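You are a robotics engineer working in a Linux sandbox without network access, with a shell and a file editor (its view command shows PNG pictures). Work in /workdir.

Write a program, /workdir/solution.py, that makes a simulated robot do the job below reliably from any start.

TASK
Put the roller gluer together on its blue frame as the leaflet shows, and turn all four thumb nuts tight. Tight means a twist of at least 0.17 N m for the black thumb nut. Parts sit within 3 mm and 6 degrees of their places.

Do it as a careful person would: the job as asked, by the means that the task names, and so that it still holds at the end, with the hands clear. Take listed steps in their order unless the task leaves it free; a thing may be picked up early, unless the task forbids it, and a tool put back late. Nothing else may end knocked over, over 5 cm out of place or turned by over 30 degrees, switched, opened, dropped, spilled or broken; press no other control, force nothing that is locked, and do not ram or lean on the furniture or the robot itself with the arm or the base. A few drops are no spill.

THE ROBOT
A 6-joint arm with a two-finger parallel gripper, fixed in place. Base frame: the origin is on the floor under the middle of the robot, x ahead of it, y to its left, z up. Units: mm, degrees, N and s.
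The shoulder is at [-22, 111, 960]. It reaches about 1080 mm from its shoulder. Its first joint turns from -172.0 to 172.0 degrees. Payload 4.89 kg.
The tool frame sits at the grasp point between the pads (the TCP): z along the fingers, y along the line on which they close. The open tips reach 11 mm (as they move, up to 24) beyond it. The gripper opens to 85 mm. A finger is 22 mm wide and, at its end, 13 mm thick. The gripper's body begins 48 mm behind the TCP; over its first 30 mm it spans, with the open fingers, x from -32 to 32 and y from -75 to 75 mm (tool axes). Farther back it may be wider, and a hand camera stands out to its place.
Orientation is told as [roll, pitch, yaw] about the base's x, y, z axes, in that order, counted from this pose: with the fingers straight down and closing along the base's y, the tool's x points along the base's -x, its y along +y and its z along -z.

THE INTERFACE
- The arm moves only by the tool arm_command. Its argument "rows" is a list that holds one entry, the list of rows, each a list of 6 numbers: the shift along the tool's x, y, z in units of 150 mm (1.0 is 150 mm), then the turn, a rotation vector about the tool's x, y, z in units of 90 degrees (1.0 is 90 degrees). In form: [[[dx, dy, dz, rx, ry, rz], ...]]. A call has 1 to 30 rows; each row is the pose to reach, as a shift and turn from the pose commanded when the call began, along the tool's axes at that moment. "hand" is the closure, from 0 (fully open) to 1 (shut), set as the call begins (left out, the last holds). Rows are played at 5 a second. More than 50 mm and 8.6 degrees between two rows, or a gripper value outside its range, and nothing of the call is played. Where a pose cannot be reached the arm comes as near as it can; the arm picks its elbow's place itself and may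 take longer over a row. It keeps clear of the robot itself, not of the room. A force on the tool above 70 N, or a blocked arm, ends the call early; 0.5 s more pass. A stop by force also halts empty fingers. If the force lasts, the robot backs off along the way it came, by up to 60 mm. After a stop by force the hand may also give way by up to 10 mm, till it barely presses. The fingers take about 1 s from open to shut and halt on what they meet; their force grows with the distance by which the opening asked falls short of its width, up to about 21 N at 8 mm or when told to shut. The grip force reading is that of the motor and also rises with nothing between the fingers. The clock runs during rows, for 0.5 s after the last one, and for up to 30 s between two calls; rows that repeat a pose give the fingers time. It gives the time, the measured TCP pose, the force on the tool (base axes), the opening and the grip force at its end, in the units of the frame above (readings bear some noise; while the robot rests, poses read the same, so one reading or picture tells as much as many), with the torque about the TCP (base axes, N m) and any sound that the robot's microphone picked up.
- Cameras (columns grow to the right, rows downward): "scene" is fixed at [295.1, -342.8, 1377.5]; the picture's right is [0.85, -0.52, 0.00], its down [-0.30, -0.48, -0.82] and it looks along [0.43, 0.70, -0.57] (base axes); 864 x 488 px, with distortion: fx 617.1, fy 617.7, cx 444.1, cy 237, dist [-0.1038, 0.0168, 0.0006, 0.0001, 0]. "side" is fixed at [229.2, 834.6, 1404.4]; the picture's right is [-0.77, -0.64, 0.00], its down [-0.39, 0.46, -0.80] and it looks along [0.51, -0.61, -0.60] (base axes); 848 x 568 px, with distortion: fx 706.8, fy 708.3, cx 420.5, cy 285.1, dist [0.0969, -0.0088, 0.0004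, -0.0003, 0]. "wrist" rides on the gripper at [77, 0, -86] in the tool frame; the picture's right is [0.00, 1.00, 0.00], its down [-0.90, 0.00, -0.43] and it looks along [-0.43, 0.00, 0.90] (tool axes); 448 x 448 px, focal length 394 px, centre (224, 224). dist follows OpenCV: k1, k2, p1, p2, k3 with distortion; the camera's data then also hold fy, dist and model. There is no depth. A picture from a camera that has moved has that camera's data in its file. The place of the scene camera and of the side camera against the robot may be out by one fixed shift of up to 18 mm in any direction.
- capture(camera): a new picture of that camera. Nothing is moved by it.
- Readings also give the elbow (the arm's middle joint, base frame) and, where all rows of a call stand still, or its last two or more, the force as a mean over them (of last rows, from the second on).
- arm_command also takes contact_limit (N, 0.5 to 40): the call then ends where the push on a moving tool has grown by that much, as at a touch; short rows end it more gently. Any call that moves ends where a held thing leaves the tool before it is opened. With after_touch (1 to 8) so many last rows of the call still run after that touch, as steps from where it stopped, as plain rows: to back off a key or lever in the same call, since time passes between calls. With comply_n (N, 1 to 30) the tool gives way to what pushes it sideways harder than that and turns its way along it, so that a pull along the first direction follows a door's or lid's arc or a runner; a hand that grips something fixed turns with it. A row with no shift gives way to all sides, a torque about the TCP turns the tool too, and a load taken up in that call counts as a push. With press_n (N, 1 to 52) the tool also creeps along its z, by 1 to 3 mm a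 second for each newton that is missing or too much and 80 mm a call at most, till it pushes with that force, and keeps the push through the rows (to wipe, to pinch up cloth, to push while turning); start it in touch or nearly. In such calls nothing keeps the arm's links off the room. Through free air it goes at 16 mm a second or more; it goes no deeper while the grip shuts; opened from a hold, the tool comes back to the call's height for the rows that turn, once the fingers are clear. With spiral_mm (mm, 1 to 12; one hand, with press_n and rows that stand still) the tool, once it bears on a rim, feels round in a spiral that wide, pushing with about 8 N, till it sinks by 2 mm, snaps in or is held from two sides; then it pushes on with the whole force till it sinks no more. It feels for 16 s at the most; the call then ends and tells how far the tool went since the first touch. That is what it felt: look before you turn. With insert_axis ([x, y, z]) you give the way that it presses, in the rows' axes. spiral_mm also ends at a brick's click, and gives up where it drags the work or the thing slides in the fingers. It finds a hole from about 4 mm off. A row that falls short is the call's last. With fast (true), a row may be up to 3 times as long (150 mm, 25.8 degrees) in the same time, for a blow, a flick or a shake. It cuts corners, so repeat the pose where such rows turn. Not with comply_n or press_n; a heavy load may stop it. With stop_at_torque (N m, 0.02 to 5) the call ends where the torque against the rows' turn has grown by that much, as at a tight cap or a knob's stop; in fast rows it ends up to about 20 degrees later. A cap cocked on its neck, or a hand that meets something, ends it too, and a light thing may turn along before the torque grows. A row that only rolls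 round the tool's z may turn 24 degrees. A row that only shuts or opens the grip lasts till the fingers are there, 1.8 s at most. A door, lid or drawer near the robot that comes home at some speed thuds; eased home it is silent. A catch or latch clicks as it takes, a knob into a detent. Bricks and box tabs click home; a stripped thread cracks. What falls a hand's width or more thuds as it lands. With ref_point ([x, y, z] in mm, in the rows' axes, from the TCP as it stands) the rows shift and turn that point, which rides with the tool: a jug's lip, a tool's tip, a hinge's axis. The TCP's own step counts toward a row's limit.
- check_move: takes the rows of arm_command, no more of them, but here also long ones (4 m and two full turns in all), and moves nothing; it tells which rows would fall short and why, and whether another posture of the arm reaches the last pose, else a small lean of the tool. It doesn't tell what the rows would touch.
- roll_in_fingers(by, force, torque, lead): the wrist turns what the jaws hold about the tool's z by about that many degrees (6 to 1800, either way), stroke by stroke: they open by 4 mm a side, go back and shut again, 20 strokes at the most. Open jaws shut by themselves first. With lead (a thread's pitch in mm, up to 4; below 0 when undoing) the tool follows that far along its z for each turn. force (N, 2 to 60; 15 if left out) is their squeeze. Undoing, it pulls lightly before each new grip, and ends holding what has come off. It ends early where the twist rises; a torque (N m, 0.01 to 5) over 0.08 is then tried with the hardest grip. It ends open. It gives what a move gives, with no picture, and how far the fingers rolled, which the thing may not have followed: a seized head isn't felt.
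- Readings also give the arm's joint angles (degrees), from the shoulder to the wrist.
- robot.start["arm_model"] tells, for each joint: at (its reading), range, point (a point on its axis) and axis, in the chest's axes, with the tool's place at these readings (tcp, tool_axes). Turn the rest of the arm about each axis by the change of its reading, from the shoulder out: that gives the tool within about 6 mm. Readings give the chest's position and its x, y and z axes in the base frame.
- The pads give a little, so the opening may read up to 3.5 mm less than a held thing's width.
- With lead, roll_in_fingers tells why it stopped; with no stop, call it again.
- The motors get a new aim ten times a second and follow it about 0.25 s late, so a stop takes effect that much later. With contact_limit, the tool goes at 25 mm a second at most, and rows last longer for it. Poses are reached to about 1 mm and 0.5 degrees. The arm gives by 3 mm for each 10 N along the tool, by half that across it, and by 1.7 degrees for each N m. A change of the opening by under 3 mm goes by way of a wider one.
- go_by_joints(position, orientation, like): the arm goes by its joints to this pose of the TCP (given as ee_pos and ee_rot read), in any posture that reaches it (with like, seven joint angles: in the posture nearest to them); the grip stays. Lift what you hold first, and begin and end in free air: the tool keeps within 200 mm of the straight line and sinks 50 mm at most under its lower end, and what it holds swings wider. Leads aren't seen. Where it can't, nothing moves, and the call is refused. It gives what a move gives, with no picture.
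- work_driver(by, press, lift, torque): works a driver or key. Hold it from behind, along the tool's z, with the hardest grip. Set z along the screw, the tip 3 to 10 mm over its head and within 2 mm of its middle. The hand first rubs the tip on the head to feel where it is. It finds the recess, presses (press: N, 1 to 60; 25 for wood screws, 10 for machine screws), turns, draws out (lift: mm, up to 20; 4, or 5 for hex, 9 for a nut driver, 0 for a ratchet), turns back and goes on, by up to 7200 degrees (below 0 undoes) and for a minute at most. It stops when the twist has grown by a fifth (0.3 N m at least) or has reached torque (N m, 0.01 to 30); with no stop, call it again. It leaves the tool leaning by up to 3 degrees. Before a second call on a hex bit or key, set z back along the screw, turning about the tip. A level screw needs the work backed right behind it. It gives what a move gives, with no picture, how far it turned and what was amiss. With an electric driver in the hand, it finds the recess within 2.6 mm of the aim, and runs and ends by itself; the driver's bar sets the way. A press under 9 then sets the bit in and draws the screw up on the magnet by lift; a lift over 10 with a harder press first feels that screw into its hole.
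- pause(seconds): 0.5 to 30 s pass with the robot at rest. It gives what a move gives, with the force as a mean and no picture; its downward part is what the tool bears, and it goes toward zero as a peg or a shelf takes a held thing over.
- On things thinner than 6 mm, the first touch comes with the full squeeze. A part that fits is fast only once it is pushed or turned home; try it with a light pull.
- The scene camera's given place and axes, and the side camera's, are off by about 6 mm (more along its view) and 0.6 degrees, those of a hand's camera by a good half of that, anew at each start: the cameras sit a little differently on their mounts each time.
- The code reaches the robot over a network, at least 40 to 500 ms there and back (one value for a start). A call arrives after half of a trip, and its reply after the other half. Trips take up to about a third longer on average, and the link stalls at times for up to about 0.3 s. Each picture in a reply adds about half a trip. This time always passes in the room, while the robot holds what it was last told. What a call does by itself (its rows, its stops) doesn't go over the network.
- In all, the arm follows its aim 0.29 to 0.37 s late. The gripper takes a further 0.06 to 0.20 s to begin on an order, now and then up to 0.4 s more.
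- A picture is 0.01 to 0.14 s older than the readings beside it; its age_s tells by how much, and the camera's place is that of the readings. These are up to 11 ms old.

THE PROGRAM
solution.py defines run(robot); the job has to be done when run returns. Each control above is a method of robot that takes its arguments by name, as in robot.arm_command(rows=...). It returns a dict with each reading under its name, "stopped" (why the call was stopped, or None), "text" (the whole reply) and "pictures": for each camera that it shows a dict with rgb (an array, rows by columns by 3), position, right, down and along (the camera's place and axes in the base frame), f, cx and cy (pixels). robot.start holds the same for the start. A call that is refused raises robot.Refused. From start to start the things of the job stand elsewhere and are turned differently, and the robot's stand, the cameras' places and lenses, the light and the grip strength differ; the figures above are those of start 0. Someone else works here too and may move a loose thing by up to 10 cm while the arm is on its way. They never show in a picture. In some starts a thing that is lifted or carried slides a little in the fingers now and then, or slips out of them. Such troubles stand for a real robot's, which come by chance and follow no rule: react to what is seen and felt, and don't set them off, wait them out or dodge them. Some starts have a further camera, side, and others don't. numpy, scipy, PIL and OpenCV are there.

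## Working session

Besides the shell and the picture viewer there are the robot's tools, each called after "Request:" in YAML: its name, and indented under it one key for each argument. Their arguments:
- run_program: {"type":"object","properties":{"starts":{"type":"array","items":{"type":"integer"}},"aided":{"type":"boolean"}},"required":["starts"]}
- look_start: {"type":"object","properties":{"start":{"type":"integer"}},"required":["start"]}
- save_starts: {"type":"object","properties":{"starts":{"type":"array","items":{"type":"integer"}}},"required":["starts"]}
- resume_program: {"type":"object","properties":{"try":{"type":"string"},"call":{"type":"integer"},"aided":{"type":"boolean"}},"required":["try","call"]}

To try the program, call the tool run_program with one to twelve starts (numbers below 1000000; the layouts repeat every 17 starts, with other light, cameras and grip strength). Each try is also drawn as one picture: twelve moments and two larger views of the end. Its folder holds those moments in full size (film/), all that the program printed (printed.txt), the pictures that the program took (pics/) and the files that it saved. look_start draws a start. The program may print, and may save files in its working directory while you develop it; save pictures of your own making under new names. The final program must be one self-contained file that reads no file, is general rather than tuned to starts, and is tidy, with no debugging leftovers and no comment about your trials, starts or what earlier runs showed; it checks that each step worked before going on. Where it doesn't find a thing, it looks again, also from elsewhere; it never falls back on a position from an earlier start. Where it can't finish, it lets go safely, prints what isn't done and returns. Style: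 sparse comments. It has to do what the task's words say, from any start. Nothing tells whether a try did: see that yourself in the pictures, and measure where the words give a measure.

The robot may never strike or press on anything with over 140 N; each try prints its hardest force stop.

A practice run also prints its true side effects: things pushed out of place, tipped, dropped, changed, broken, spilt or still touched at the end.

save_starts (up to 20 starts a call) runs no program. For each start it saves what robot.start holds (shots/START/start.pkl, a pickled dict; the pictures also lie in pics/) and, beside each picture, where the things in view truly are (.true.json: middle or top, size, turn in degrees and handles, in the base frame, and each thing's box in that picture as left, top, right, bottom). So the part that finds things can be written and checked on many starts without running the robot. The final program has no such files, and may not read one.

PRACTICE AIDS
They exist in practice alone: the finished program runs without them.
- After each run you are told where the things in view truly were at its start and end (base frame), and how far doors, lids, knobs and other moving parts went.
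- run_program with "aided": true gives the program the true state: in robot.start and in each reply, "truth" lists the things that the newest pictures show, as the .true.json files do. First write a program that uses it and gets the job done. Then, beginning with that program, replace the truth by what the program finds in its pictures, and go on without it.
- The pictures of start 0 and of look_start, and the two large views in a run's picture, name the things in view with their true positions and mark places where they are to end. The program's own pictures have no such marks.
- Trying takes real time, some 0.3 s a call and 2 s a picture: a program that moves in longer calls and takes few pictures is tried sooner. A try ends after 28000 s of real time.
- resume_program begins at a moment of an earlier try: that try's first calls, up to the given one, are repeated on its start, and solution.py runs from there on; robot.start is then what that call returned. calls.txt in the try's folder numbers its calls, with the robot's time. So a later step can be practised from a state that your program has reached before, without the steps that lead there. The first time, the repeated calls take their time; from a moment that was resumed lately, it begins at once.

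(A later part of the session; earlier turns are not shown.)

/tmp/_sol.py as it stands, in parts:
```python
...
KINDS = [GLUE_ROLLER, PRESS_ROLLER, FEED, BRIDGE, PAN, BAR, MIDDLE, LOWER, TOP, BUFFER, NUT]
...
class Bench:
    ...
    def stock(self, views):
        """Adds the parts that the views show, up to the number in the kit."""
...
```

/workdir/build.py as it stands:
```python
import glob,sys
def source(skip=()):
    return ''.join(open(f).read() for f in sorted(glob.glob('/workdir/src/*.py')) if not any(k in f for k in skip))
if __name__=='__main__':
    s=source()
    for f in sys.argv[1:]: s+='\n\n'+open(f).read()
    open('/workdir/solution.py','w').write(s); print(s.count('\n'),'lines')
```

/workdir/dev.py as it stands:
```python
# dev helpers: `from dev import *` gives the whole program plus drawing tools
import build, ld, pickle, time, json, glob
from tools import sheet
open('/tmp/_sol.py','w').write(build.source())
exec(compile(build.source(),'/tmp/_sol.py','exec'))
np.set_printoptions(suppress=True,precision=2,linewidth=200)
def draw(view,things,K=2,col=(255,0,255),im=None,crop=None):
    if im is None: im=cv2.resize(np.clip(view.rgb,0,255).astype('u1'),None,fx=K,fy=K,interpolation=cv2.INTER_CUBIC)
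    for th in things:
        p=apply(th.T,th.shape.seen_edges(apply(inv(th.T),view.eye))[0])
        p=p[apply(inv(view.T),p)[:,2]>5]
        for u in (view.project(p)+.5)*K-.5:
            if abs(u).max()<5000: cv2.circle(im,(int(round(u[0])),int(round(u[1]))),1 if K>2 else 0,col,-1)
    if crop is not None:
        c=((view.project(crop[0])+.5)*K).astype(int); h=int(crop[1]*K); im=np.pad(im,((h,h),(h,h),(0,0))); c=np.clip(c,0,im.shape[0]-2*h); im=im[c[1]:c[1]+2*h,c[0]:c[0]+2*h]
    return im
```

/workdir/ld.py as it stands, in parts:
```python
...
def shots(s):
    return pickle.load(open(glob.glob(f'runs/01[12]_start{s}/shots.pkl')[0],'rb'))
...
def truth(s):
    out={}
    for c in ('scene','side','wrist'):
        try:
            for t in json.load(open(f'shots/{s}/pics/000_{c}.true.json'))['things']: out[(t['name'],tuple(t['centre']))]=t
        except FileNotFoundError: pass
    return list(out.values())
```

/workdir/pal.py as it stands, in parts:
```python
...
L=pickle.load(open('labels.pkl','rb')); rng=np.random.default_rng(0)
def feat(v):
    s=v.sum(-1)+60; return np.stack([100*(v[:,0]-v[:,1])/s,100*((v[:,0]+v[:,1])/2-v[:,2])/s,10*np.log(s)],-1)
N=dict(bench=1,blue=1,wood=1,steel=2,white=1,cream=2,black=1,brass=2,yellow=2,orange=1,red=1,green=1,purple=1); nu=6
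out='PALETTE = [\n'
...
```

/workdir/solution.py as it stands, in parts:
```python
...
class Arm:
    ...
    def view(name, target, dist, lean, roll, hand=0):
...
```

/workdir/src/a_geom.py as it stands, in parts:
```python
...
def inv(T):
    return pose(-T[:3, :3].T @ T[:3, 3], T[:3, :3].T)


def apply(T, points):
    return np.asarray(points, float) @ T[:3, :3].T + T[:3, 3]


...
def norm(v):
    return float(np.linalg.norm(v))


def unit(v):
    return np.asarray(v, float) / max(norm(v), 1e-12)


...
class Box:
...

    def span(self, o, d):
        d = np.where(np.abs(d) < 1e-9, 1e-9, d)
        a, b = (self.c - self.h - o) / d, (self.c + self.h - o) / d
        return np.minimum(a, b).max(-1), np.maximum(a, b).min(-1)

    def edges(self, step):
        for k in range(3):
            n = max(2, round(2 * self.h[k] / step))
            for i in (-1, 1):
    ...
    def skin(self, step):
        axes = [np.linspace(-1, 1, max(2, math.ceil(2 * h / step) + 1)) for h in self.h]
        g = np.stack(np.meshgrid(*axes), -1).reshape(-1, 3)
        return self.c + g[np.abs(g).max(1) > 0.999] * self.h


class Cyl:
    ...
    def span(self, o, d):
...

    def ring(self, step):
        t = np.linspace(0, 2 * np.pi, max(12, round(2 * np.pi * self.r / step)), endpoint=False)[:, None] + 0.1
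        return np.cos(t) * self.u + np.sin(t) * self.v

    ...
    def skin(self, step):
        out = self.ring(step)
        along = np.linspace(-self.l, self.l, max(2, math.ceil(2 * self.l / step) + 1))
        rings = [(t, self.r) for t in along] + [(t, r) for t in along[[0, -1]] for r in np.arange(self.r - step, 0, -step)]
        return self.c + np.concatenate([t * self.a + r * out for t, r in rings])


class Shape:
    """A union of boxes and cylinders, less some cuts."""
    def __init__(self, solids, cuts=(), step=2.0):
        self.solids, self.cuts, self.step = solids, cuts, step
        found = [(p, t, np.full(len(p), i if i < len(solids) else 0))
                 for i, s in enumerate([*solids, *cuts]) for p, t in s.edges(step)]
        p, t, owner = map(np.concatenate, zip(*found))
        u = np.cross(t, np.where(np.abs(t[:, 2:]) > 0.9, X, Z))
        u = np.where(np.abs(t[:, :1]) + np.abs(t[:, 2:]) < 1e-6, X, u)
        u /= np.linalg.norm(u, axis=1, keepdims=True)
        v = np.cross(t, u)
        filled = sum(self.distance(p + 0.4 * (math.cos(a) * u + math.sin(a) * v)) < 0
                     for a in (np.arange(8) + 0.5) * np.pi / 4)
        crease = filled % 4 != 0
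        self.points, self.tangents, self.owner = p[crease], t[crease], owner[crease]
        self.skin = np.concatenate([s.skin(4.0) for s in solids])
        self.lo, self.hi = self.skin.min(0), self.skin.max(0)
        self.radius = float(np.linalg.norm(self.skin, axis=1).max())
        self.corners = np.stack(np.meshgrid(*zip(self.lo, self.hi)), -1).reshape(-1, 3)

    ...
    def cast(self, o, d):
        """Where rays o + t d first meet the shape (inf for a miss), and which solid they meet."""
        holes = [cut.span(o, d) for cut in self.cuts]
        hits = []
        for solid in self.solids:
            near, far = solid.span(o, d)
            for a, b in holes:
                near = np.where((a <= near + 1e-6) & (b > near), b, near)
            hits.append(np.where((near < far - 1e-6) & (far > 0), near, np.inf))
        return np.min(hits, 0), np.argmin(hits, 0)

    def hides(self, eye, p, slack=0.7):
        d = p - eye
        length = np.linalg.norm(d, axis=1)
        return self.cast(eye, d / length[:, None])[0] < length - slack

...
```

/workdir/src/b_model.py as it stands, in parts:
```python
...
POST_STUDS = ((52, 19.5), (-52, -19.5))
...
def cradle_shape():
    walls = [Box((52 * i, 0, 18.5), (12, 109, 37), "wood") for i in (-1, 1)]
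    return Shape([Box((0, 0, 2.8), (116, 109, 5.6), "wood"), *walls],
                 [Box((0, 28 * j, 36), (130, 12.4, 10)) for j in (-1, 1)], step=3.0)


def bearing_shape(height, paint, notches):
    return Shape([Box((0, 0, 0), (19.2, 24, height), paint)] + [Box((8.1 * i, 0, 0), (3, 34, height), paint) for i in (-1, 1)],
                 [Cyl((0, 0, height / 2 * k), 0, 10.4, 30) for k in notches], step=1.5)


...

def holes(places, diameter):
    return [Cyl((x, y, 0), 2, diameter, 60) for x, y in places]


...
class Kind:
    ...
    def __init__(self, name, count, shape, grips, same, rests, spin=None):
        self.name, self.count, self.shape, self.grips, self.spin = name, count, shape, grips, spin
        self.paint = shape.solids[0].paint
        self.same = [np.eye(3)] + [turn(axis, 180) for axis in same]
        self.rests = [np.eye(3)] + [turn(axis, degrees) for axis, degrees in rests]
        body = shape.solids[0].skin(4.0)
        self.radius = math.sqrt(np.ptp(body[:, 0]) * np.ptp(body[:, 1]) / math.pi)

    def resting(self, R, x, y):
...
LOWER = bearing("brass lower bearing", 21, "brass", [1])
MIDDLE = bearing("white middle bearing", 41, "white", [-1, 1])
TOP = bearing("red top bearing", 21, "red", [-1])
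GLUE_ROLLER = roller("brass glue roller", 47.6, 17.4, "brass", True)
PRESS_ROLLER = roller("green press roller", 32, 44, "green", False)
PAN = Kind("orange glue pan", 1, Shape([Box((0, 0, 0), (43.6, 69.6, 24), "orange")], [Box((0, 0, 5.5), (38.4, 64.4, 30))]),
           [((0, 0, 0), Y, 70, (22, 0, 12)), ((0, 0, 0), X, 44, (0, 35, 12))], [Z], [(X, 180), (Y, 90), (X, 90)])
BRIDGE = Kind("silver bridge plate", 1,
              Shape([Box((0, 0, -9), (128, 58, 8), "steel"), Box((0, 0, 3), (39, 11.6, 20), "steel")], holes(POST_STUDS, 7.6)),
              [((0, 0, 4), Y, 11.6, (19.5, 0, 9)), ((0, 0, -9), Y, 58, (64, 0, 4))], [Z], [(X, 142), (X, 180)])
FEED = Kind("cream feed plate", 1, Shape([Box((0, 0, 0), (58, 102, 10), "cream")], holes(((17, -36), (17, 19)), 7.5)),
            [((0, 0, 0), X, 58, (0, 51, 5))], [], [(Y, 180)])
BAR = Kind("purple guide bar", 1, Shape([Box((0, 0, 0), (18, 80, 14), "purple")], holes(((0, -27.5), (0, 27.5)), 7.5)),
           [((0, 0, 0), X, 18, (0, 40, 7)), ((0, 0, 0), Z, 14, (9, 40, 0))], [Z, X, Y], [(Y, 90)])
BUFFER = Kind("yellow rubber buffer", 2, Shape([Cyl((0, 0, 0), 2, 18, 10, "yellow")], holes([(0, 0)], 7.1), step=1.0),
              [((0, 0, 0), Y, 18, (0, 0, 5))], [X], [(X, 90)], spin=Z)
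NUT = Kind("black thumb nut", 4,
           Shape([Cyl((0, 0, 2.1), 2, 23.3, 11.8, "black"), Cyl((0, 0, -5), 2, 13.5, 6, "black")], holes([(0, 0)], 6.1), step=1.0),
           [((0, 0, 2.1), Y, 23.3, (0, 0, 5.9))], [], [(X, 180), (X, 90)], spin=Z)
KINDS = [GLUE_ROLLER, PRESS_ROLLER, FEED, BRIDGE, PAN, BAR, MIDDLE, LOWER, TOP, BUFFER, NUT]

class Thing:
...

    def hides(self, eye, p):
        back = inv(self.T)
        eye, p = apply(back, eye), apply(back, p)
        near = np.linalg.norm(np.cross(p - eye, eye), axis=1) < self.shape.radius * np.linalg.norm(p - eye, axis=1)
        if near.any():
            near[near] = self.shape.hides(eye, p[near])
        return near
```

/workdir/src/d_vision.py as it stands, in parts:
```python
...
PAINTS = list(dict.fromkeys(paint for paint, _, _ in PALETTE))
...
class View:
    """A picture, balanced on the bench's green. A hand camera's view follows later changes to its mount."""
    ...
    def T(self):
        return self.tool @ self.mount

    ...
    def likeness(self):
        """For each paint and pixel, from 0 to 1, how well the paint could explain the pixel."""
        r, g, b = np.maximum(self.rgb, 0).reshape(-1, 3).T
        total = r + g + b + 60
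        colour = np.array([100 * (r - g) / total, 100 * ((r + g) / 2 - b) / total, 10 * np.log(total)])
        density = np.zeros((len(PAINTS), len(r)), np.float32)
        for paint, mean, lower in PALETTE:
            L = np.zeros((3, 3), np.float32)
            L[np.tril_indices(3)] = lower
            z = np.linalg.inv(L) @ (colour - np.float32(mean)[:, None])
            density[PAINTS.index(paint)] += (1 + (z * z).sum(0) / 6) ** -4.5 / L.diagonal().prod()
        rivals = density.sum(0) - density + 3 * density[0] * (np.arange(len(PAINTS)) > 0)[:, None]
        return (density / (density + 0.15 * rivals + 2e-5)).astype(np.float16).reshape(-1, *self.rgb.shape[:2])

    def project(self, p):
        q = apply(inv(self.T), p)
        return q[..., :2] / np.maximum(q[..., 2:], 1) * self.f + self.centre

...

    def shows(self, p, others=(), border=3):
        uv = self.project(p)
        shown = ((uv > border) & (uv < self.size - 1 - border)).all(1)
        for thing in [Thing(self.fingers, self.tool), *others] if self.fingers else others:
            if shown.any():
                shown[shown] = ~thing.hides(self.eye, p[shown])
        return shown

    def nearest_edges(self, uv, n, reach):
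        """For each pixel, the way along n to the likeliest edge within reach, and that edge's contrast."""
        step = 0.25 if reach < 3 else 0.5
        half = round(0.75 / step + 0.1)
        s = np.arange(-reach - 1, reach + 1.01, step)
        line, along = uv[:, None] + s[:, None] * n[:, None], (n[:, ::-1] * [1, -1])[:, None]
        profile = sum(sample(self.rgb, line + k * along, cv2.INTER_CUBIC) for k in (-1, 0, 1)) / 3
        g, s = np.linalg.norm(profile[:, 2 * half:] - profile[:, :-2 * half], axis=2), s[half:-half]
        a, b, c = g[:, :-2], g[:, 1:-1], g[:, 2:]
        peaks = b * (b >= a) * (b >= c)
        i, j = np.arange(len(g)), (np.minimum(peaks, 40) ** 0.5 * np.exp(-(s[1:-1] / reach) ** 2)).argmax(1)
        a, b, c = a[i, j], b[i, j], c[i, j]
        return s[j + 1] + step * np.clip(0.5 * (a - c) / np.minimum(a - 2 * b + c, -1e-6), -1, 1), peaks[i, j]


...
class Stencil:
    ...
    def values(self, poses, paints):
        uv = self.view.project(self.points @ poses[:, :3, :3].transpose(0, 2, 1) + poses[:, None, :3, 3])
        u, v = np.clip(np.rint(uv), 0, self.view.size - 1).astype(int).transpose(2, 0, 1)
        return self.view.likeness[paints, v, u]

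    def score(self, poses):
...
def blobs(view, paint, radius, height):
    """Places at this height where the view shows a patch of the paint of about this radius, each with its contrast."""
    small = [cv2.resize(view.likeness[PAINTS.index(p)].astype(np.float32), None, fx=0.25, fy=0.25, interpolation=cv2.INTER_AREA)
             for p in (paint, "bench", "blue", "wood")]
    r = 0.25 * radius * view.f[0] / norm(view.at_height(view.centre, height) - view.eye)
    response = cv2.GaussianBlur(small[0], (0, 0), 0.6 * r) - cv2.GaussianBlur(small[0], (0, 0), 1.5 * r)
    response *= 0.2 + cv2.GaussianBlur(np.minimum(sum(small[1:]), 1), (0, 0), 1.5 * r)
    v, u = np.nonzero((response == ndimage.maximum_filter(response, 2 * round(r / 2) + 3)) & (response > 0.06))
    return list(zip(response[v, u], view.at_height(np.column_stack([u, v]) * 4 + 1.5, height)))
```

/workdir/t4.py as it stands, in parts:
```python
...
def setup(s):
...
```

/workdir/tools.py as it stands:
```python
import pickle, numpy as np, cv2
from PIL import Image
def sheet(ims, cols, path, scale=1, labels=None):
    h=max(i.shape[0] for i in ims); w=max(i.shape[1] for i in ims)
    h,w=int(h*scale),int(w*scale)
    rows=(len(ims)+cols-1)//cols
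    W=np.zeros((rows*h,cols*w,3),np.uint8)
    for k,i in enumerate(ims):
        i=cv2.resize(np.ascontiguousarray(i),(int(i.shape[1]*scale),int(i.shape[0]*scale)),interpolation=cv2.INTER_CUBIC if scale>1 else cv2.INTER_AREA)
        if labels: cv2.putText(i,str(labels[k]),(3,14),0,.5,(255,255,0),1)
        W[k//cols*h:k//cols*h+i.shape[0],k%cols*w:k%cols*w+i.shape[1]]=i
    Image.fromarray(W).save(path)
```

View /workdir/pics/a.png

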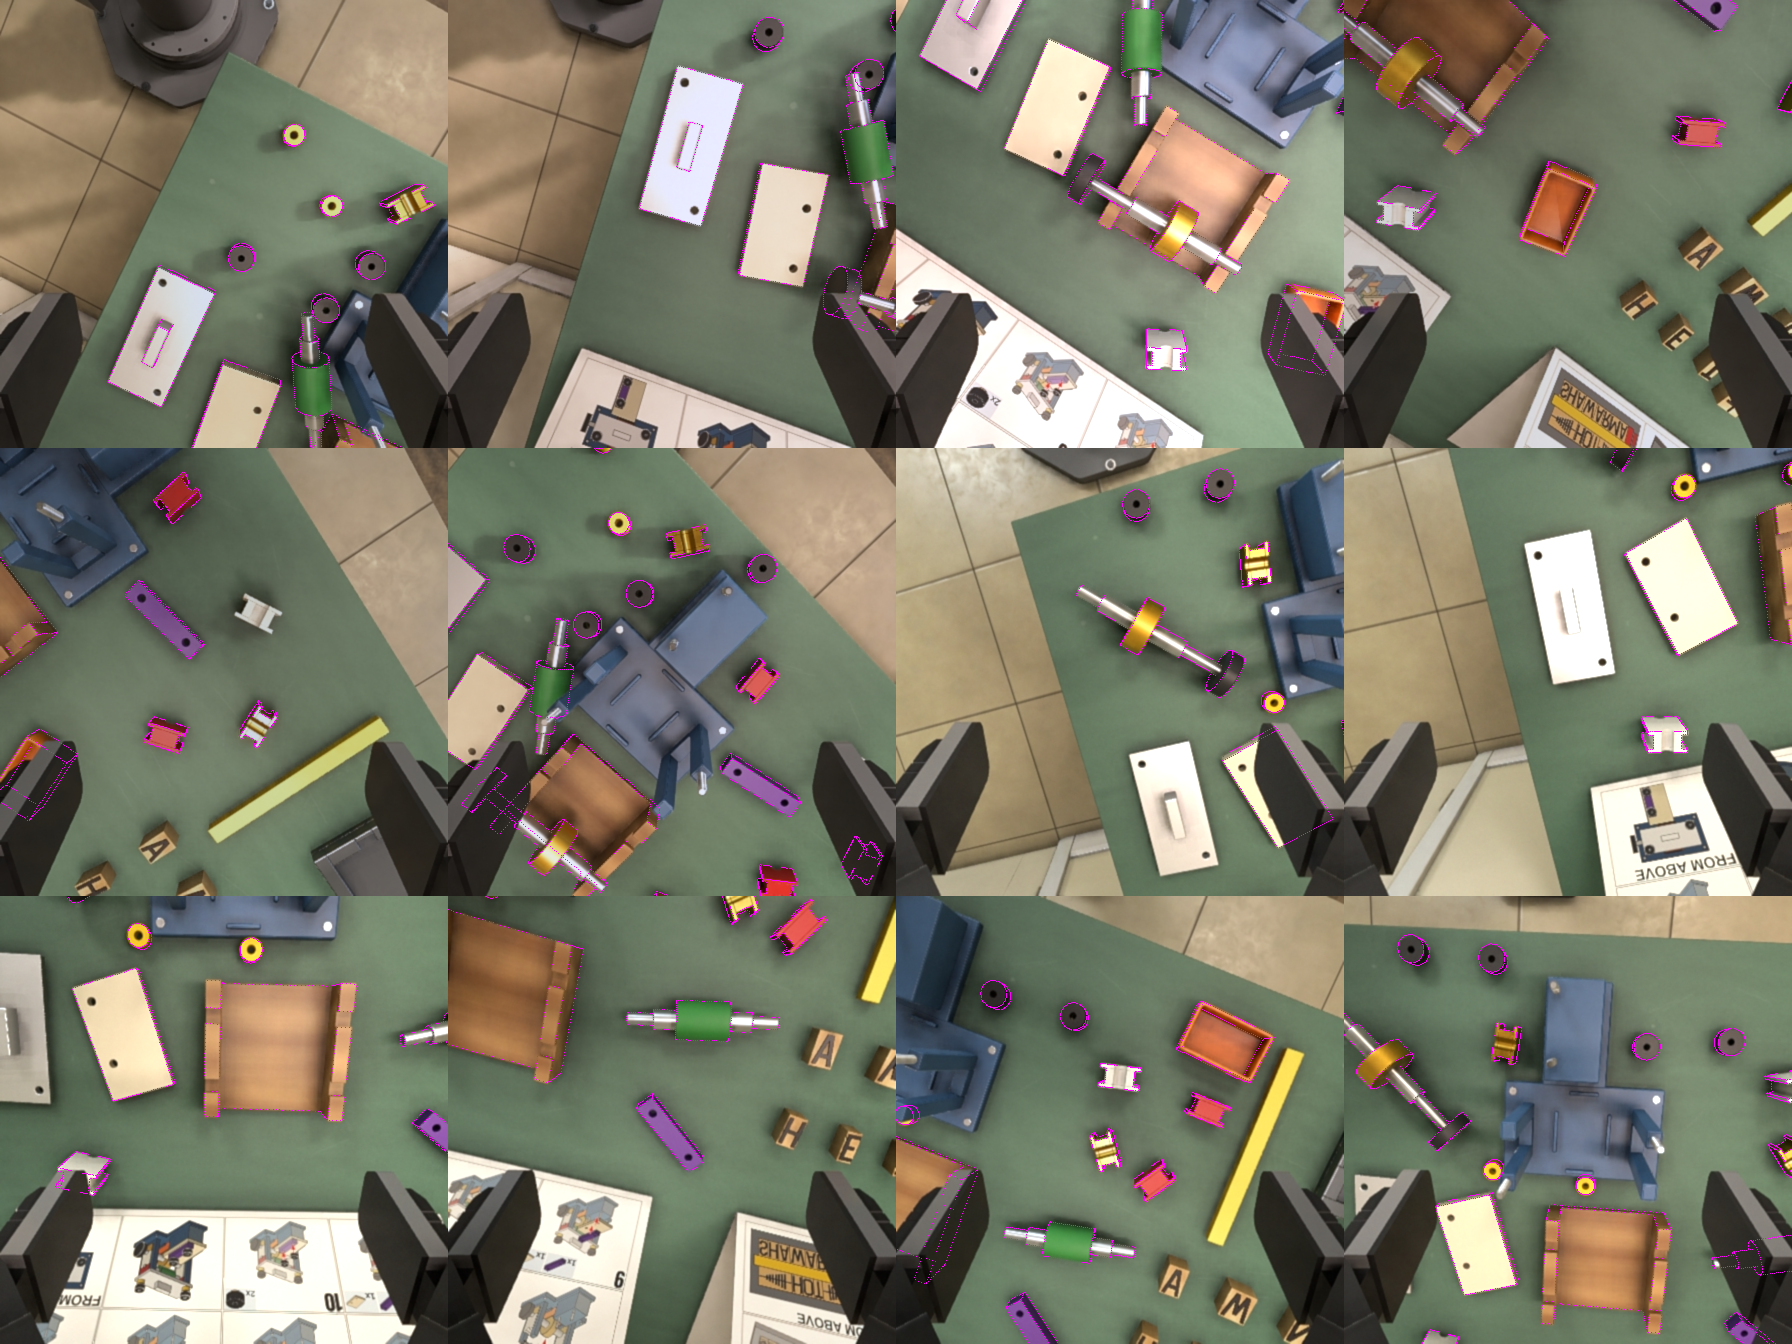

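```bash
cd /workdir && python - <<'E'
import re
s=open('src/a_geom.py').read()
s=s.replace('''    def span(self, o, d):
        d = np.where(np.abs(d) < 1e-9, 1e-9, d)
        a, b = (self.c - self.h - o) / d, (self.c + self.h - o) / d
        return np.minimum(a, b).max(-1), np.maximum(a, b).min(-1)
''','''    def span(self, o, d):
        middle, half = (self.c[:, None] - o) / d, self.h[:, None] / np.abs(d)
        return (middle - half).max(0), (middle + half).min(0)
''')
a=s.index('''    def span(self, o, d):
        o = o - self.c'''); b=s.index('    def ring(self')
s=s[:a]+'''    def span(self, o, d):
        (oa, ou, ov), (da, du, dv) = ([w[(self.k + i) % 3] for i in range(3)] for w in (o - self.c[:, None], d))
        a, b = du * du + dv * dv, ou * du + ov * dv
        root = a * self.r ** 2 - (ou * dv - ov * du) ** 2
        s, middle, half = np.sqrt(np.maximum(root, 0)), -oa / da, self.l / np.abs(da)
        return np.maximum((-b - s) / a, middle - half), np.where(root > 0, np.minimum((s - b) / a, middle + half), -1e9)

'''+s[b:]
a=s.index('''        holes = [cut.span(o, d)'''); b=s.index('    def hides(self')
s=s[:a]+'''        shape = np.broadcast_shapes(o.shape, d.shape)
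        o, d = (np.broadcast_to(w, shape).reshape(-1, 3).T.copy() for w in (o, np.where(np.abs(d) < 1e-7, 1e-7, d)))
        depth, which = np.full(d.shape[1], np.inf), np.zeros(d.shape[1], int)
        near, far = self.bounds.span(o, d)
        close = np.flatnonzero(near < far)
        if len(close):
            o, d, hits = o[:, close], d[:, close], []
            holes = [cut.span(o, d) for cut in self.cuts]
            for solid in self.solids:
                near, far = solid.span(o, d)
                for a, b in holes:
                    near = np.where((a <= near + 1e-6) & (b > near), b, near)
                hits.append(np.where((near < far - 1e-6) & (far > 0), near, np.inf))
            depth[close], which[close] = np.min(hits, 0), np.argmin(hits, 0)
        return depth.reshape(shape[:-1]), which.reshape(shape[:-1])

'''+s[b:]
s=s.replace('''        self.corners = np''','''        self.bounds = Box((self.lo + self.hi) / 2, self.hi - self.lo + 1)
        self.corners = np''')
s=s.replace("length = np.linalg.norm(d, axis=1)\n","length = np.sqrt(np.einsum(\"ij,ij->i\", d, d))\n")
open('src/a_geom.py','w').write(s)

s=open('src/b_model.py').read()
s=s.replace('''[Box((0, 28 * j, 36), (130, 12.4, 10)) for j in (-1, 1)]''','''[Box((52 * i, 28 * j, 34), (12.02, 12.4, 6.02)) for i in (-1, 1) for j in (-1, 1)]''')
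s=s.replace('''    return Shape([Box((0, 0, 0), (19.2, 24, height), paint)] + [Box((8.1 * i, 0, 0), (3, 34, height), paint) for i in (-1, 1)],
                 [Cyl((0, 0, height / 2 * k), 0, 10.4, 30) for k in notches], step=1.5)''','''    flanges = [Box((8.1 * i, 0, 0), (3, 34, height), paint) for i in (-1, 1)]
    cuts = [cut for k in notches for cut in (Cyl((0, 0, height / 2 * k), 0, 10.4, 19.22),
                                             Box((0, 0, (height / 2 + 0.49) * k), (19.22, 10.4, 1)))]
    return Shape([Box((0, 0, 0), (13.2, 24, height), paint), *flanges], cuts, step=1.5)''')
s=s.replace('''def holes(places, diameter):
    return [Cyl((x, y, 0), 2, diameter, 60) for x, y in places]''','''def holes(places, diameter, depth, z=0):
    return [Cyl((x, y, z), 2, diameter, depth + 0.02) for x, y in places]''')
s=s.replace("holes(POST_STUDS, 7.6)","holes(POST_STUDS, 7.6, 8, -9)").replace("(17, 19)), 7.5)","(17, 19)), 7.5, 10)").replace("(0, 27.5)), 7.5)","(0, 27.5)), 7.5, 14)").replace("holes([(0, 0)], 7.1)","holes([(0, 0)], 7.1, 10)").replace("holes([(0, 0)], 6.1)","holes([(0, 0)], 6.1, 16)")
s=s.replace("[Box((0, 0, 5.5), (38.4, 64.4, 30))]","[Box((0, 0, 1.3), (38.4, 64.4, 21.42))]")
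s=s.replace('"steel"','"pale"').replace('"white", [','"pale", [').replace('"cream")','"pale")')
s=s.replace("KINDS = [GLUE_ROLLER, PRESS_ROLLER, FEED, BRIDGE,","KINDS = [GLUE_ROLLER, PRESS_ROLLER, BRIDGE, FEED,")
a=s.index('''        back = inv(self.T)
        eye, p''')
s=s[:a]+'''        back = inv(self.T)
        return self.shape.hides(apply(back, eye), apply(back, p))
'''
s=s.replace('''        body = shape.solids[0].skin(4.0)
        self.radius = math.sqrt(np.ptp(body[:, 0]) * np.ptp(body[:, 1]) / math.pi)
''','''        body = shape.solids[0].skin(4.0) if spin is X else shape.skin
        self.radius = math.sqrt(np.ptp(body[:, 0]) * np.ptp(body[:, 1]) / math.pi)
''')
open('src/b_model.py','w').write(s)

s=open('src/d_vision.py').read()
a=s.index('    def shows(self'); b=s.index('    def nearest_edges')
s=s[:a]+'''    def shows(self, p, others=(), border=3):
        uv = self.project(p)
        shown = ((uv > border) & (uv < self.size - 1 - border)).all(1)
        if not shown.any():
            return shown
        eye, middle = self.eye, p[shown].mean(0)
        way, spread = unit(middle - eye), np.linalg.norm(p[shown] - middle, axis=1).max()
        for thing in [Thing(self.fingers, self.tool), *others] if self.fingers else others:
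            to = thing.T[:3, 3] - eye
            if to @ to - (to @ way) ** 2 < (thing.shape.radius + spread) ** 2 and shown.any():
                shown[shown] = ~thing.hides(eye, p[shown])
        return shown

'''+s[b:]
s=s.replace('''        uv = self.view.project(self.points @ poses[:, :3, :3].transpose(0, 2, 1) + poses[:, None, :3, 3])
        u, v = np.clip(np.rint(uv), 0, self.view.size - 1).astype(int).transpose(2, 0, 1)
        return self.view.likeness[paints, v, u]
''','''        view, M = self.view, (inv(self.view.T) @ poses).astype(np.float32)
        x, y, z = (M[:, :3, :3] @ self.points.T.astype(np.float32) + M[:, :3, 3:]).transpose(1, 0, 2)
        u, v = (np.clip((w / z * float(view.f[i]) + float(view.centre[i] + 0.5)).astype(int), 0, view.size[i] - 1)
                for i, w in enumerate((x, y)))
        return view.likeness.take((paints * view.size[1] + v) * view.size[0] + u)
''')
s=s.replace("np.maximum(self.rgb, 0).reshape","np.clip(self.rgb, 0, 255).reshape").replace(".astype(np.float16)","").replace("view.likeness[PAINTS.index(p)].astype(np.float32)","view.likeness[PAINTS.index(p)]")
open('src/d_vision.py','w').write(s)

s=open('pal.py').read()
s=s.replace("def feat(v):\n","L['pale']=np.concatenate([L[k][:30000] for k in('steel','white','cream')]); L={k:v[rng.permutation(len(v))] for k,v in L.items()}\ndef feat(v):\n    v=v.clip(0,255)\n").replace("steel=2,white=1,cream=2","pale=3").replace("brass=2","brass=3")
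s+='''
t=open('src/d_vision.py').read(); a=t.index('PALETTE = ['); b=t.index('PAINTS ='); open('src/d_vision.py','w').write(t[:a]+out+t[b:])
'''
open('pal.py','w').write(s)
E
python pal.py | head -3 | cut -c1-300; export OMP_NUM_THREADS=1 OPENBLAS_NUM_THREADS=1; (python t4.py 'range(0,9)' > /tmp/o1 2>&1 & python t4.py 'range(9,17)' > /tmp/o2 2>&1; wait); cat /tmp/o1 /tmp/o2
```

```text
bench 1.0; blue 1.0; wood 1.0; pale 0.4; pale 0.35; pale 0.25; black 1.0; brass 0.19; brass 0.27; brass 0.54; yellow 0.29; yellow 0.71; orange 1.0; red 1.0; green 1.0; purple 1.0; PALETTE = [
    ("bench", (-4.2, 3.8, 59.1), (1.0, 0.0, 0.6, -0.2, 0.2, 1.5)),
    ("blue", (-4.1, -7.1, 58.3), (2.1, 2.3, 1.1, 1.7, -0.1, 2.3)),
0 [0.85 0.89 0.83 0.89] [674.1 256.  739.8] 18 [] worst [('pale', [0.64, 0.92, 0.81, 1.0]), ('pale', [0.71, 0.93, 0.84, 1.0])] 4.7 20.3
1 [0.93 0.88 0.8  0.9 ] [575.4 155.3 739.9] 17 ['MISSING brass glue roller'] worst [('pale', [0.66, 0.87, 0.78, 1.0]), ('orange', [0.84, 0.77, 0.72, 1.0])] 4.6 21.1
2 [0.78 0.88 0.91 0.95] [574.1 204.9 740.1] 18 [] worst [('pale', [0.59, 0.98, 0.7, 1.0]), ('pale', [0.77, 0.83, 0.88, 1.0])] 4.3 17.3
3 [0.78 0.92 0.91 0.97] [774.  155.4 740.5] 17 ['MISSING brass glue roller'] worst [('pale', [0.55, 0.82, 0.71, 1.0]), ('orange', [0.75, 0.84, 0.75, 1.0])] 4.4 32.6
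4 [0.79 0.93 0.91 0.97] [725.4 304.4 739.7] 18 [] worst [('green', [0.73, 0.91, 0.83, 1.0]), ('brass', [0.7, 0.95, 0.86, 1.0])] 4.1 11.7
5 [0.86 0.84 0.91 0.9 ] [725.2 206.  739.7] 18 [] worst [('pale', [0.58, 0.86, 0.8, 1.0]), ('green', [0.75, 0.8, 0.91, 1.0])] 3.1 19.0
6 [0.9  0.91 0.93 0.95] [675.2 205.1 739.9] 18 [] worst [('brass', [0.55, 0.95, 0.78, 1.0]), ('pale', [0.59, 0.96, 0.71, 1.0])] 2.9 19.0
7 [0.94 0.9  0.83 0.91] [724.3 304.9 740.1] 17 ['MISSING brass glue roller'] worst [('pale', [0.59, 0.85, 0.78, 1.0]), ('pale', [0.69, 0.88, 0.85, 1.0])] 3.8 14.4
8 [0.88 0.93 0.94 0.96] [624.6 306.1 740.8] 17 ['MISSING brass glue roller', 'cream feed plate off 3.2 yaw 0'] worst [('pale', [0.6, 0.66, 0.7, 1.0]), ('pale', [0.76, 0.9, 0.88, 1.0])] 3.0 17.3
9 [0.87 0.9  0.81 0.93] [575.4 204.8 740.5] 18 ['brass lower bearing off 177.6 yaw 42'] worst [('brass', [0.63, 0.69, 0.92, 0.68]), ('pale', [0.59, 0.83, 0.75, 0.92])] 4.5 28.0
10 [0.93 0.91 0.88 0.94] [725.3 255.8 739.6] 18 [] worst [('pale', [0.59, 0.88, 0.76, 1.0]), ('brass', [0.59, 0.96, 0.72, 1.0])] 4.3 22.4
11 [0.87 0.86 0.79 0.91] [ 554.4 -375.2  739.9] 16 ['white middle bearing off 354.8 yaw 2', 'MISSING cream feed plate'] worst [('green', [0.54, 0.89, 0.68, 1.0]), ('black', [0.52, 0.96, 0.63, 1.0])] 4.3 32.9
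12 [0.91 0.9  0.91 0.9 ] [775.3 355.3 739.9] 18 [] worst [('pale', [0.52, 0.89, 0.7, 1.0]), ('brass', [0.71, 0.88, 0.46, 1.0])] 4.1 25.6
13 [0.83 0.86 0.8  0.84] [675.5 355.4 739.9] 18 [] worst [('pale', [0.58, 0.81, 0.75, 1.0]), ('pale', [0.65, 0.92, 0.88, 1.0])] 3.8 15.9
14 [0.92 0.91 0.95 0.97] [605.1  74.1 740.3] 18 [] worst [('black', [0.69, 0.92, 0.84, 1.0]), ('pale', [0.81, 0.83, 0.9, 1.0])] 2.9 9.9
15 [0.85 0.86 0.92 0.95] [724.9 254.5 739.4] 17 ['MISSING brass glue roller'] worst [('pale', [0.64, 0.82, 0.71, 1.0]), ('pale', [0.61, 0.9, 0.78, 1.0])] 3.1 18.0
16 [0.85 0.9  0.92 0.96] [673.8 156.  740.4] 18 [] worst [('pale', [0.65, 0.93, 0.76, 1.0]), ('pale', [0.67, 0.94, 0.8, 1.0])] 3.8 13.9
```

```bash
cd /workdir && cat > t5.py <<'E'
from t4 import *
import dev
orig=Bench.identify
def ident(self,kind,place,view,views,others,tumbled):
    t=time.time(); r=orig(self,kind,place,view,views,others,tumbled)
    if kind is KK: print('   ',views.index(view),place[:2].round(),None if r is None else (r.T[:3,3].round(),np.round([r.colour,r.edges,r.ground,r.share,r.merit],2)),round(time.time()-t,1))
    return r
Bench.identify=ident
for s,KK in eval(sys.argv[1]):
    B,V,F,q=setup(s); print(s,KK.name,[apply(inv(F),t['centre']).round() for t in ld.truth(s) if t['name']==KK.name])
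    dev.KINDS[:]=KINDS0[:KINDS0.index(KK)+1] if 'KINDS0' in dir() else (KINDS0:=list(KINDS))[:KINDS.index(KK)+1]
    B.stock(V)
E
export OMP_NUM_THREADS=1 OPENBLAS_NUM_THREADS=1; (python t5.py '[(s,GLUE_ROLLER) for s in (1,3,8,15)]' > /tmp/o1 2>&1 & python t5.py '[(9,LOWER),(11,FEED),(11,MIDDLE)]' > /tmp/o2 2>&1; wait); cat /tmp/o1 /tmp/o2 | sed 's/array//g'
```

```text
1 brass glue roller [([-16., 163.,  36.])]
    2 [-66. -73.] (([-58., -78.,   3.]), ([0.28, 0.14, 0.97, 0.71, 0.72])) 1.6
    9 [-66. -76.] (([-61., -76.,  16.]), ([0.25, 0.22, 0.88, 0.95, 0.77])) 2.0
    9 [-232.  -17.] (([-242.,  -14.,   -5.]), ([0.22, 0.25, 0.91, 1.  , 0.77])) 1.0
    9 [-322.   32.] (([-325.,   31.,   13.]), ([0.22, 0.34, 0.81, 0.68, 0.86])) 0.7
    9 [-318. -116.] (([-325., -115.,   -3.]), ([0.23, 0.34, 0.74, 0.75, 0.87])) 0.7
    8 [-322.   44.] (([-328.,   33.,    6.]), ([0.27, 0.41, 0.85, 0.69, 0.98])) 0.5
    2 [-104.    4.] (([-96.,  -9.,  -4.]), ([0.09, 0.16, 0.84, 0.92, 0.56])) 1.3
    9 [-361.   90.] (([-379.,  109.,   -2.]), ([0.25, 0.28, 0.89, 0.83, 0.83])) 0.5
    9 [-320.  -59.] (([-317.,  -69.,    6.]), ([0.15, 0.28, 0.68, 0.84, 0.73])) 0.6
3 brass glue roller [([ 91., 175.,  33.])]
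    3 [-127.  -62.] (([-133.,  -68.,    1.]), ([0.25, 0.2 , 0.87, 1.  , 0.75])) 1.4
    9 [-134.  -67.] (([-134.,  -64.,    1.]), ([0.22, 0.27, 0.85, 1.  , 0.79])) 1.3
    9 [-317. -119.] (([-320., -114.,    4.]), ([0.24, 0.33, 0.66, 0.74, 0.87])) 0.6
    4 [-118.  -62.] (([-127.,  -71.,   10.]), ([0.21, 0.16, 0.91, 1.  , 0.67])) 1.3
    0 [-175.   -5.] (([-185.,   -2.,    6.]), ([0.26, 0.23, 0.86, 1.  , 0.79])) 1.1
    8 [-298.  172.] (([-324.,  196.,  -23.]), ([0.27, 0.22, 0.99, 0.69, 0.8 ])) 0.3
    8 [-294.   94.] (([-310.,  114.,   -7.]), ([0.18, 0.25, 0.85, 1.  , 0.73])) 0.6
    4 [32. 88.] (([25., 98., 10.]), ([0.13, 0.15, 0.94, 0.76, 0.58])) 1.5
    9 [-300.   92.] (([-310.,  108.,   -9.]), ([0.18, 0.17, 0.92, 1.  , 0.65])) 0.6
8 brass glue roller [([101., 154.,  32.])]
    9 [-181.   49.] (([-183.,   58.,    3.]), ([0.25, 0.18, 0.98, 1.  , 0.73])) 1.0
    9 [-232. -101.] (([-237., -101.,   10.]), ([0.19, 0.26, 0.69, 1.  , 0.75])) 0.8
    8 [-176.   55.] (([-176.,   52.,   24.]), ([0.24, 0.19, 0.89, 1.  , 0.74])) 1.6
    1 [-165.   41.] (([-182.,   60.,    4.]), ([0.23, 0.24, 0.97, 1.  , 0.78])) 1.6
    4 [-164.   57.] (([-179.,   54.,    9.]), ([0.21, 0.16, 0.92, 1.  , 0.67])) 1.4
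    9 [-357.   94.] (([-373.,  106.,    3.]), ([0.29, 0.33, 0.94, 0.65, 0.92])) 0.7
    4 [31. 92.] (([27., 99., 12.]), ([0.18, 0.24, 0.76, 0.89, 0.71])) 1.8
    9 [-321.   32.] (([-324.,   30.,   17.]), ([0.19, 0.21, 0.93, 1.  , 0.7 ])) 0.5
    8 [-349.  173.] (([-362.,  184.,   23.]), ([0.24, 0.35, 0.98, 0.41, 0.89])) 0.4
15 brass glue roller [([187., 150.,  25.])]
    0 [  60. -126.] (([  61., -123.,    3.]), ([0.36, 0.27, 0.96, 0.76, 0.92])) 1.4
    1 [  62. -127.] (([  61., -125.,   -1.]), ([0.38, 0.31, 0.95, 0.75, 0.98])) 1.3
    3 [-188.  -13.] (([-199.,  -20.,   10.]), ([0.24, 0.2 , 0.93, 1.  , 0.74])) 0.7
    9 [-193.  -18.] (([-197.,  -13.,   12.]), ([0.33, 0.21, 0.96, 1.  , 0.84])) 0.8
    9 [-323.   31.] (([-328.,   33.,    9.]), ([0.31, 0.3 , 0.86, 0.82, 0.9 ])) 0.6
    9 [-299.   95.] (([-302.,   98.,   11.]), ([0.17, 0.17, 0.89, 1.  , 0.64])) 0.5
    8 [-294.  101.] (([-290.,   97.,   24.]), ([0.15, 0.15, 0.88, 1.  , 0.6 ])) 0.5
    8 [-355.   98.] (([-378.,  107.,    7.]), ([0.38, 0.24, 0.98, 0.64, 0.92])) 0.5
    8 [-295.  177.] (([-321.,  190.,   -7.]), ([0.19, 0.27, 0.9 , 1.  , 0.76])) 0.3
9 brass lower bearing [([-119.,   22.,   10.]), ([-209., -131.,   10.])]
    9 [-207. -130.] (([-207., -125.,   11.]), ([0.56, 0.46, 0.81, 1.  , 1.32])) 0.1
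    9 [-121.   23.] (([-119.,   22.,   11.]), ([0.74, 0.96, 0.83, 1.  , 2.01])) 0.2
    4 [24. 90.] (([19., 95., 10.]), ([0.09, 0.22, 0.93, 0.59, 0.61])) 0.3
    6 [26. 93.] (([25., 93., 10.]), ([0.08, 0.35, 0.95, 0.42, 0.73])) 0.3
    8 [-327.   43.] (([-326.,   41.,   10.]), ([0.45, 0.41, 0.76, 1.  , 1.16])) 0.1
    9 [-365.   96.] (([-366.,  103.,   10.]), ([0.47, 0.53, 0.67, 1.  , 1.3 ])) 0.1
    9 [-303.  102.] (([-305.,  106.,   11.]), ([0.42, 0.66, 0.84, 1.  , 1.38])) 0.1
    9 [-327.   36.] (([-326.,   41.,   10.]), ([0.45, 0.42, 0.77, 1.  , 1.18])) 0.1
    8 [-417.  175.] (([-418.,  183.,   10.]), ([0.62, 0.66, 0.9 , 0.69, 1.58])) 0.1
    6 [ 25. 125.] (([ 19., 133.,  10.]), ([0.09, 0.15, 0.96, 0.49, 0.54])) 0.2
    4 [ 62. -63.] (([ 58., -63.,  11.]), ([0.3 , 0.25, 0.91, 1.  , 0.85])) 0.3
11 cream feed plate [([110., 123.,   5.])]
    7 [ 99. 120.] (([112., 123.,   5.]), ([0.3 , 0.67, 0.52, 1.  , 1.23])) 0.3
    6 [113. 128.] (([102., 150.,   5.]), ([0.3 , 0.12, 0.67, 0.97, 0.73])) 0.3
    0 [121. 131.] (([113., 111.,   5.]), ([0.34, 0.51, 0.6 , 1.  , 1.15])) 0.4
    5 [317. -66.] (([302., -71.,   7.]), ([0.37, 0.64, 0.32, 1.  , 1.17])) 0.1
    6 [136. 341.] (([141., 326.,   4.]), ([0.47, 0.59, 0.51, 0.97, 1.31])) 0.2
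    8 [-103.  125.] (([-92., 128.,   5.]), ([0.12, 0.06, 0.97, 0.72, 0.48])) 0.4
    3 [-71.  45.] (([-76.,  30.,   5.]), ([0.09, 0.15, 0.83, 0.9 , 0.54])) 0.4
    3 [-52. -60.] (([-47., -84.,   5.]), ([0.16, 0.12, 0.98, 1.  , 0.58])) 0.4
    1 [ 64. -61.] (([ 60., -70.,   5.]), ([0.18, 0.21, 0.88, 0.86, 0.69])) 0.4
11 white middle bearing [([-88., 248.,  20.]), ([-175.,  -95.,   20.])]
    9 [-175.  -95.] (([-180., -100.,   20.]), ([0.46, 0.22, 0.76, 1.  , 0.98])) 0.1
    3 [-179.  -97.] (([-182.,  -96.,   20.]), ([0.48, 0.22, 0.83, 1.  , 0.99])) 0.1
    7 [-87. 246.] (([-92., 244.,  21.]), ([0.52, 0.32, 0.78, 1.  , 1.14])) 0.1
    8 [-88. 247.] (([-87., 249.,  20.]), ([0.75, 0.98, 0.98, 1.  , 2.03])) 0.1
    9 [-302.  105.] (([-303.,  100.,   21.]), ([0.34, 0.35, 0.97, 1.  , 0.99])) 0.1
    0 [-31. -64.] (([-30., -62.,  20.]), ([0.2 , 0.18, 0.69, 1.  , 0.68])) 0.3
    9 [-254.  -48.] (([-254.,  -50.,   21.]), ([0.24, 0.36, 0.77, 1.  , 0.9 ])) 0.1
    3 [-34. -60.] (([-30., -62.,  20.]), ([0.2 , 0.19, 0.7 , 1.  , 0.69])) 0.3
    2 [-12.  49.] (([-11.,  54.,  21.]), ([0.09, 0.18, 0.87, 1.  , 0.57])) 0.3
    9 [-262.  -34.] (([-258.,  -38.,   20.]), ([0.29, 0.38, 0.76, 1.  , 0.97])) 0.2
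    3 [-36.  54.] (([-29.,  62.,  21.]), ([0.08, 0.13, 0.87, 1.  , 0.51])) 0.4
```

```bash
cd /workdir && cat > t2.py <<'E'
from dev import *
ims=[]
for s,k in ((11,6),(11,9),(9,9),(1,7),(3,7),(15,6)):
    v=View(ld.shots(s)[k][1],np.eye(4)); Lk=v.likeness
    g=lambda *n:(np.dstack([Lk[PAINTS.index(x)] for x in n])*255).astype('u1')
    ims+=[v.rgb.clip(0,255).astype('u1'),g('brass','pale','black')]
sheet(ims,4,'pics/a.png',.9)
E
python t2.py
```

```text
(no output)
```

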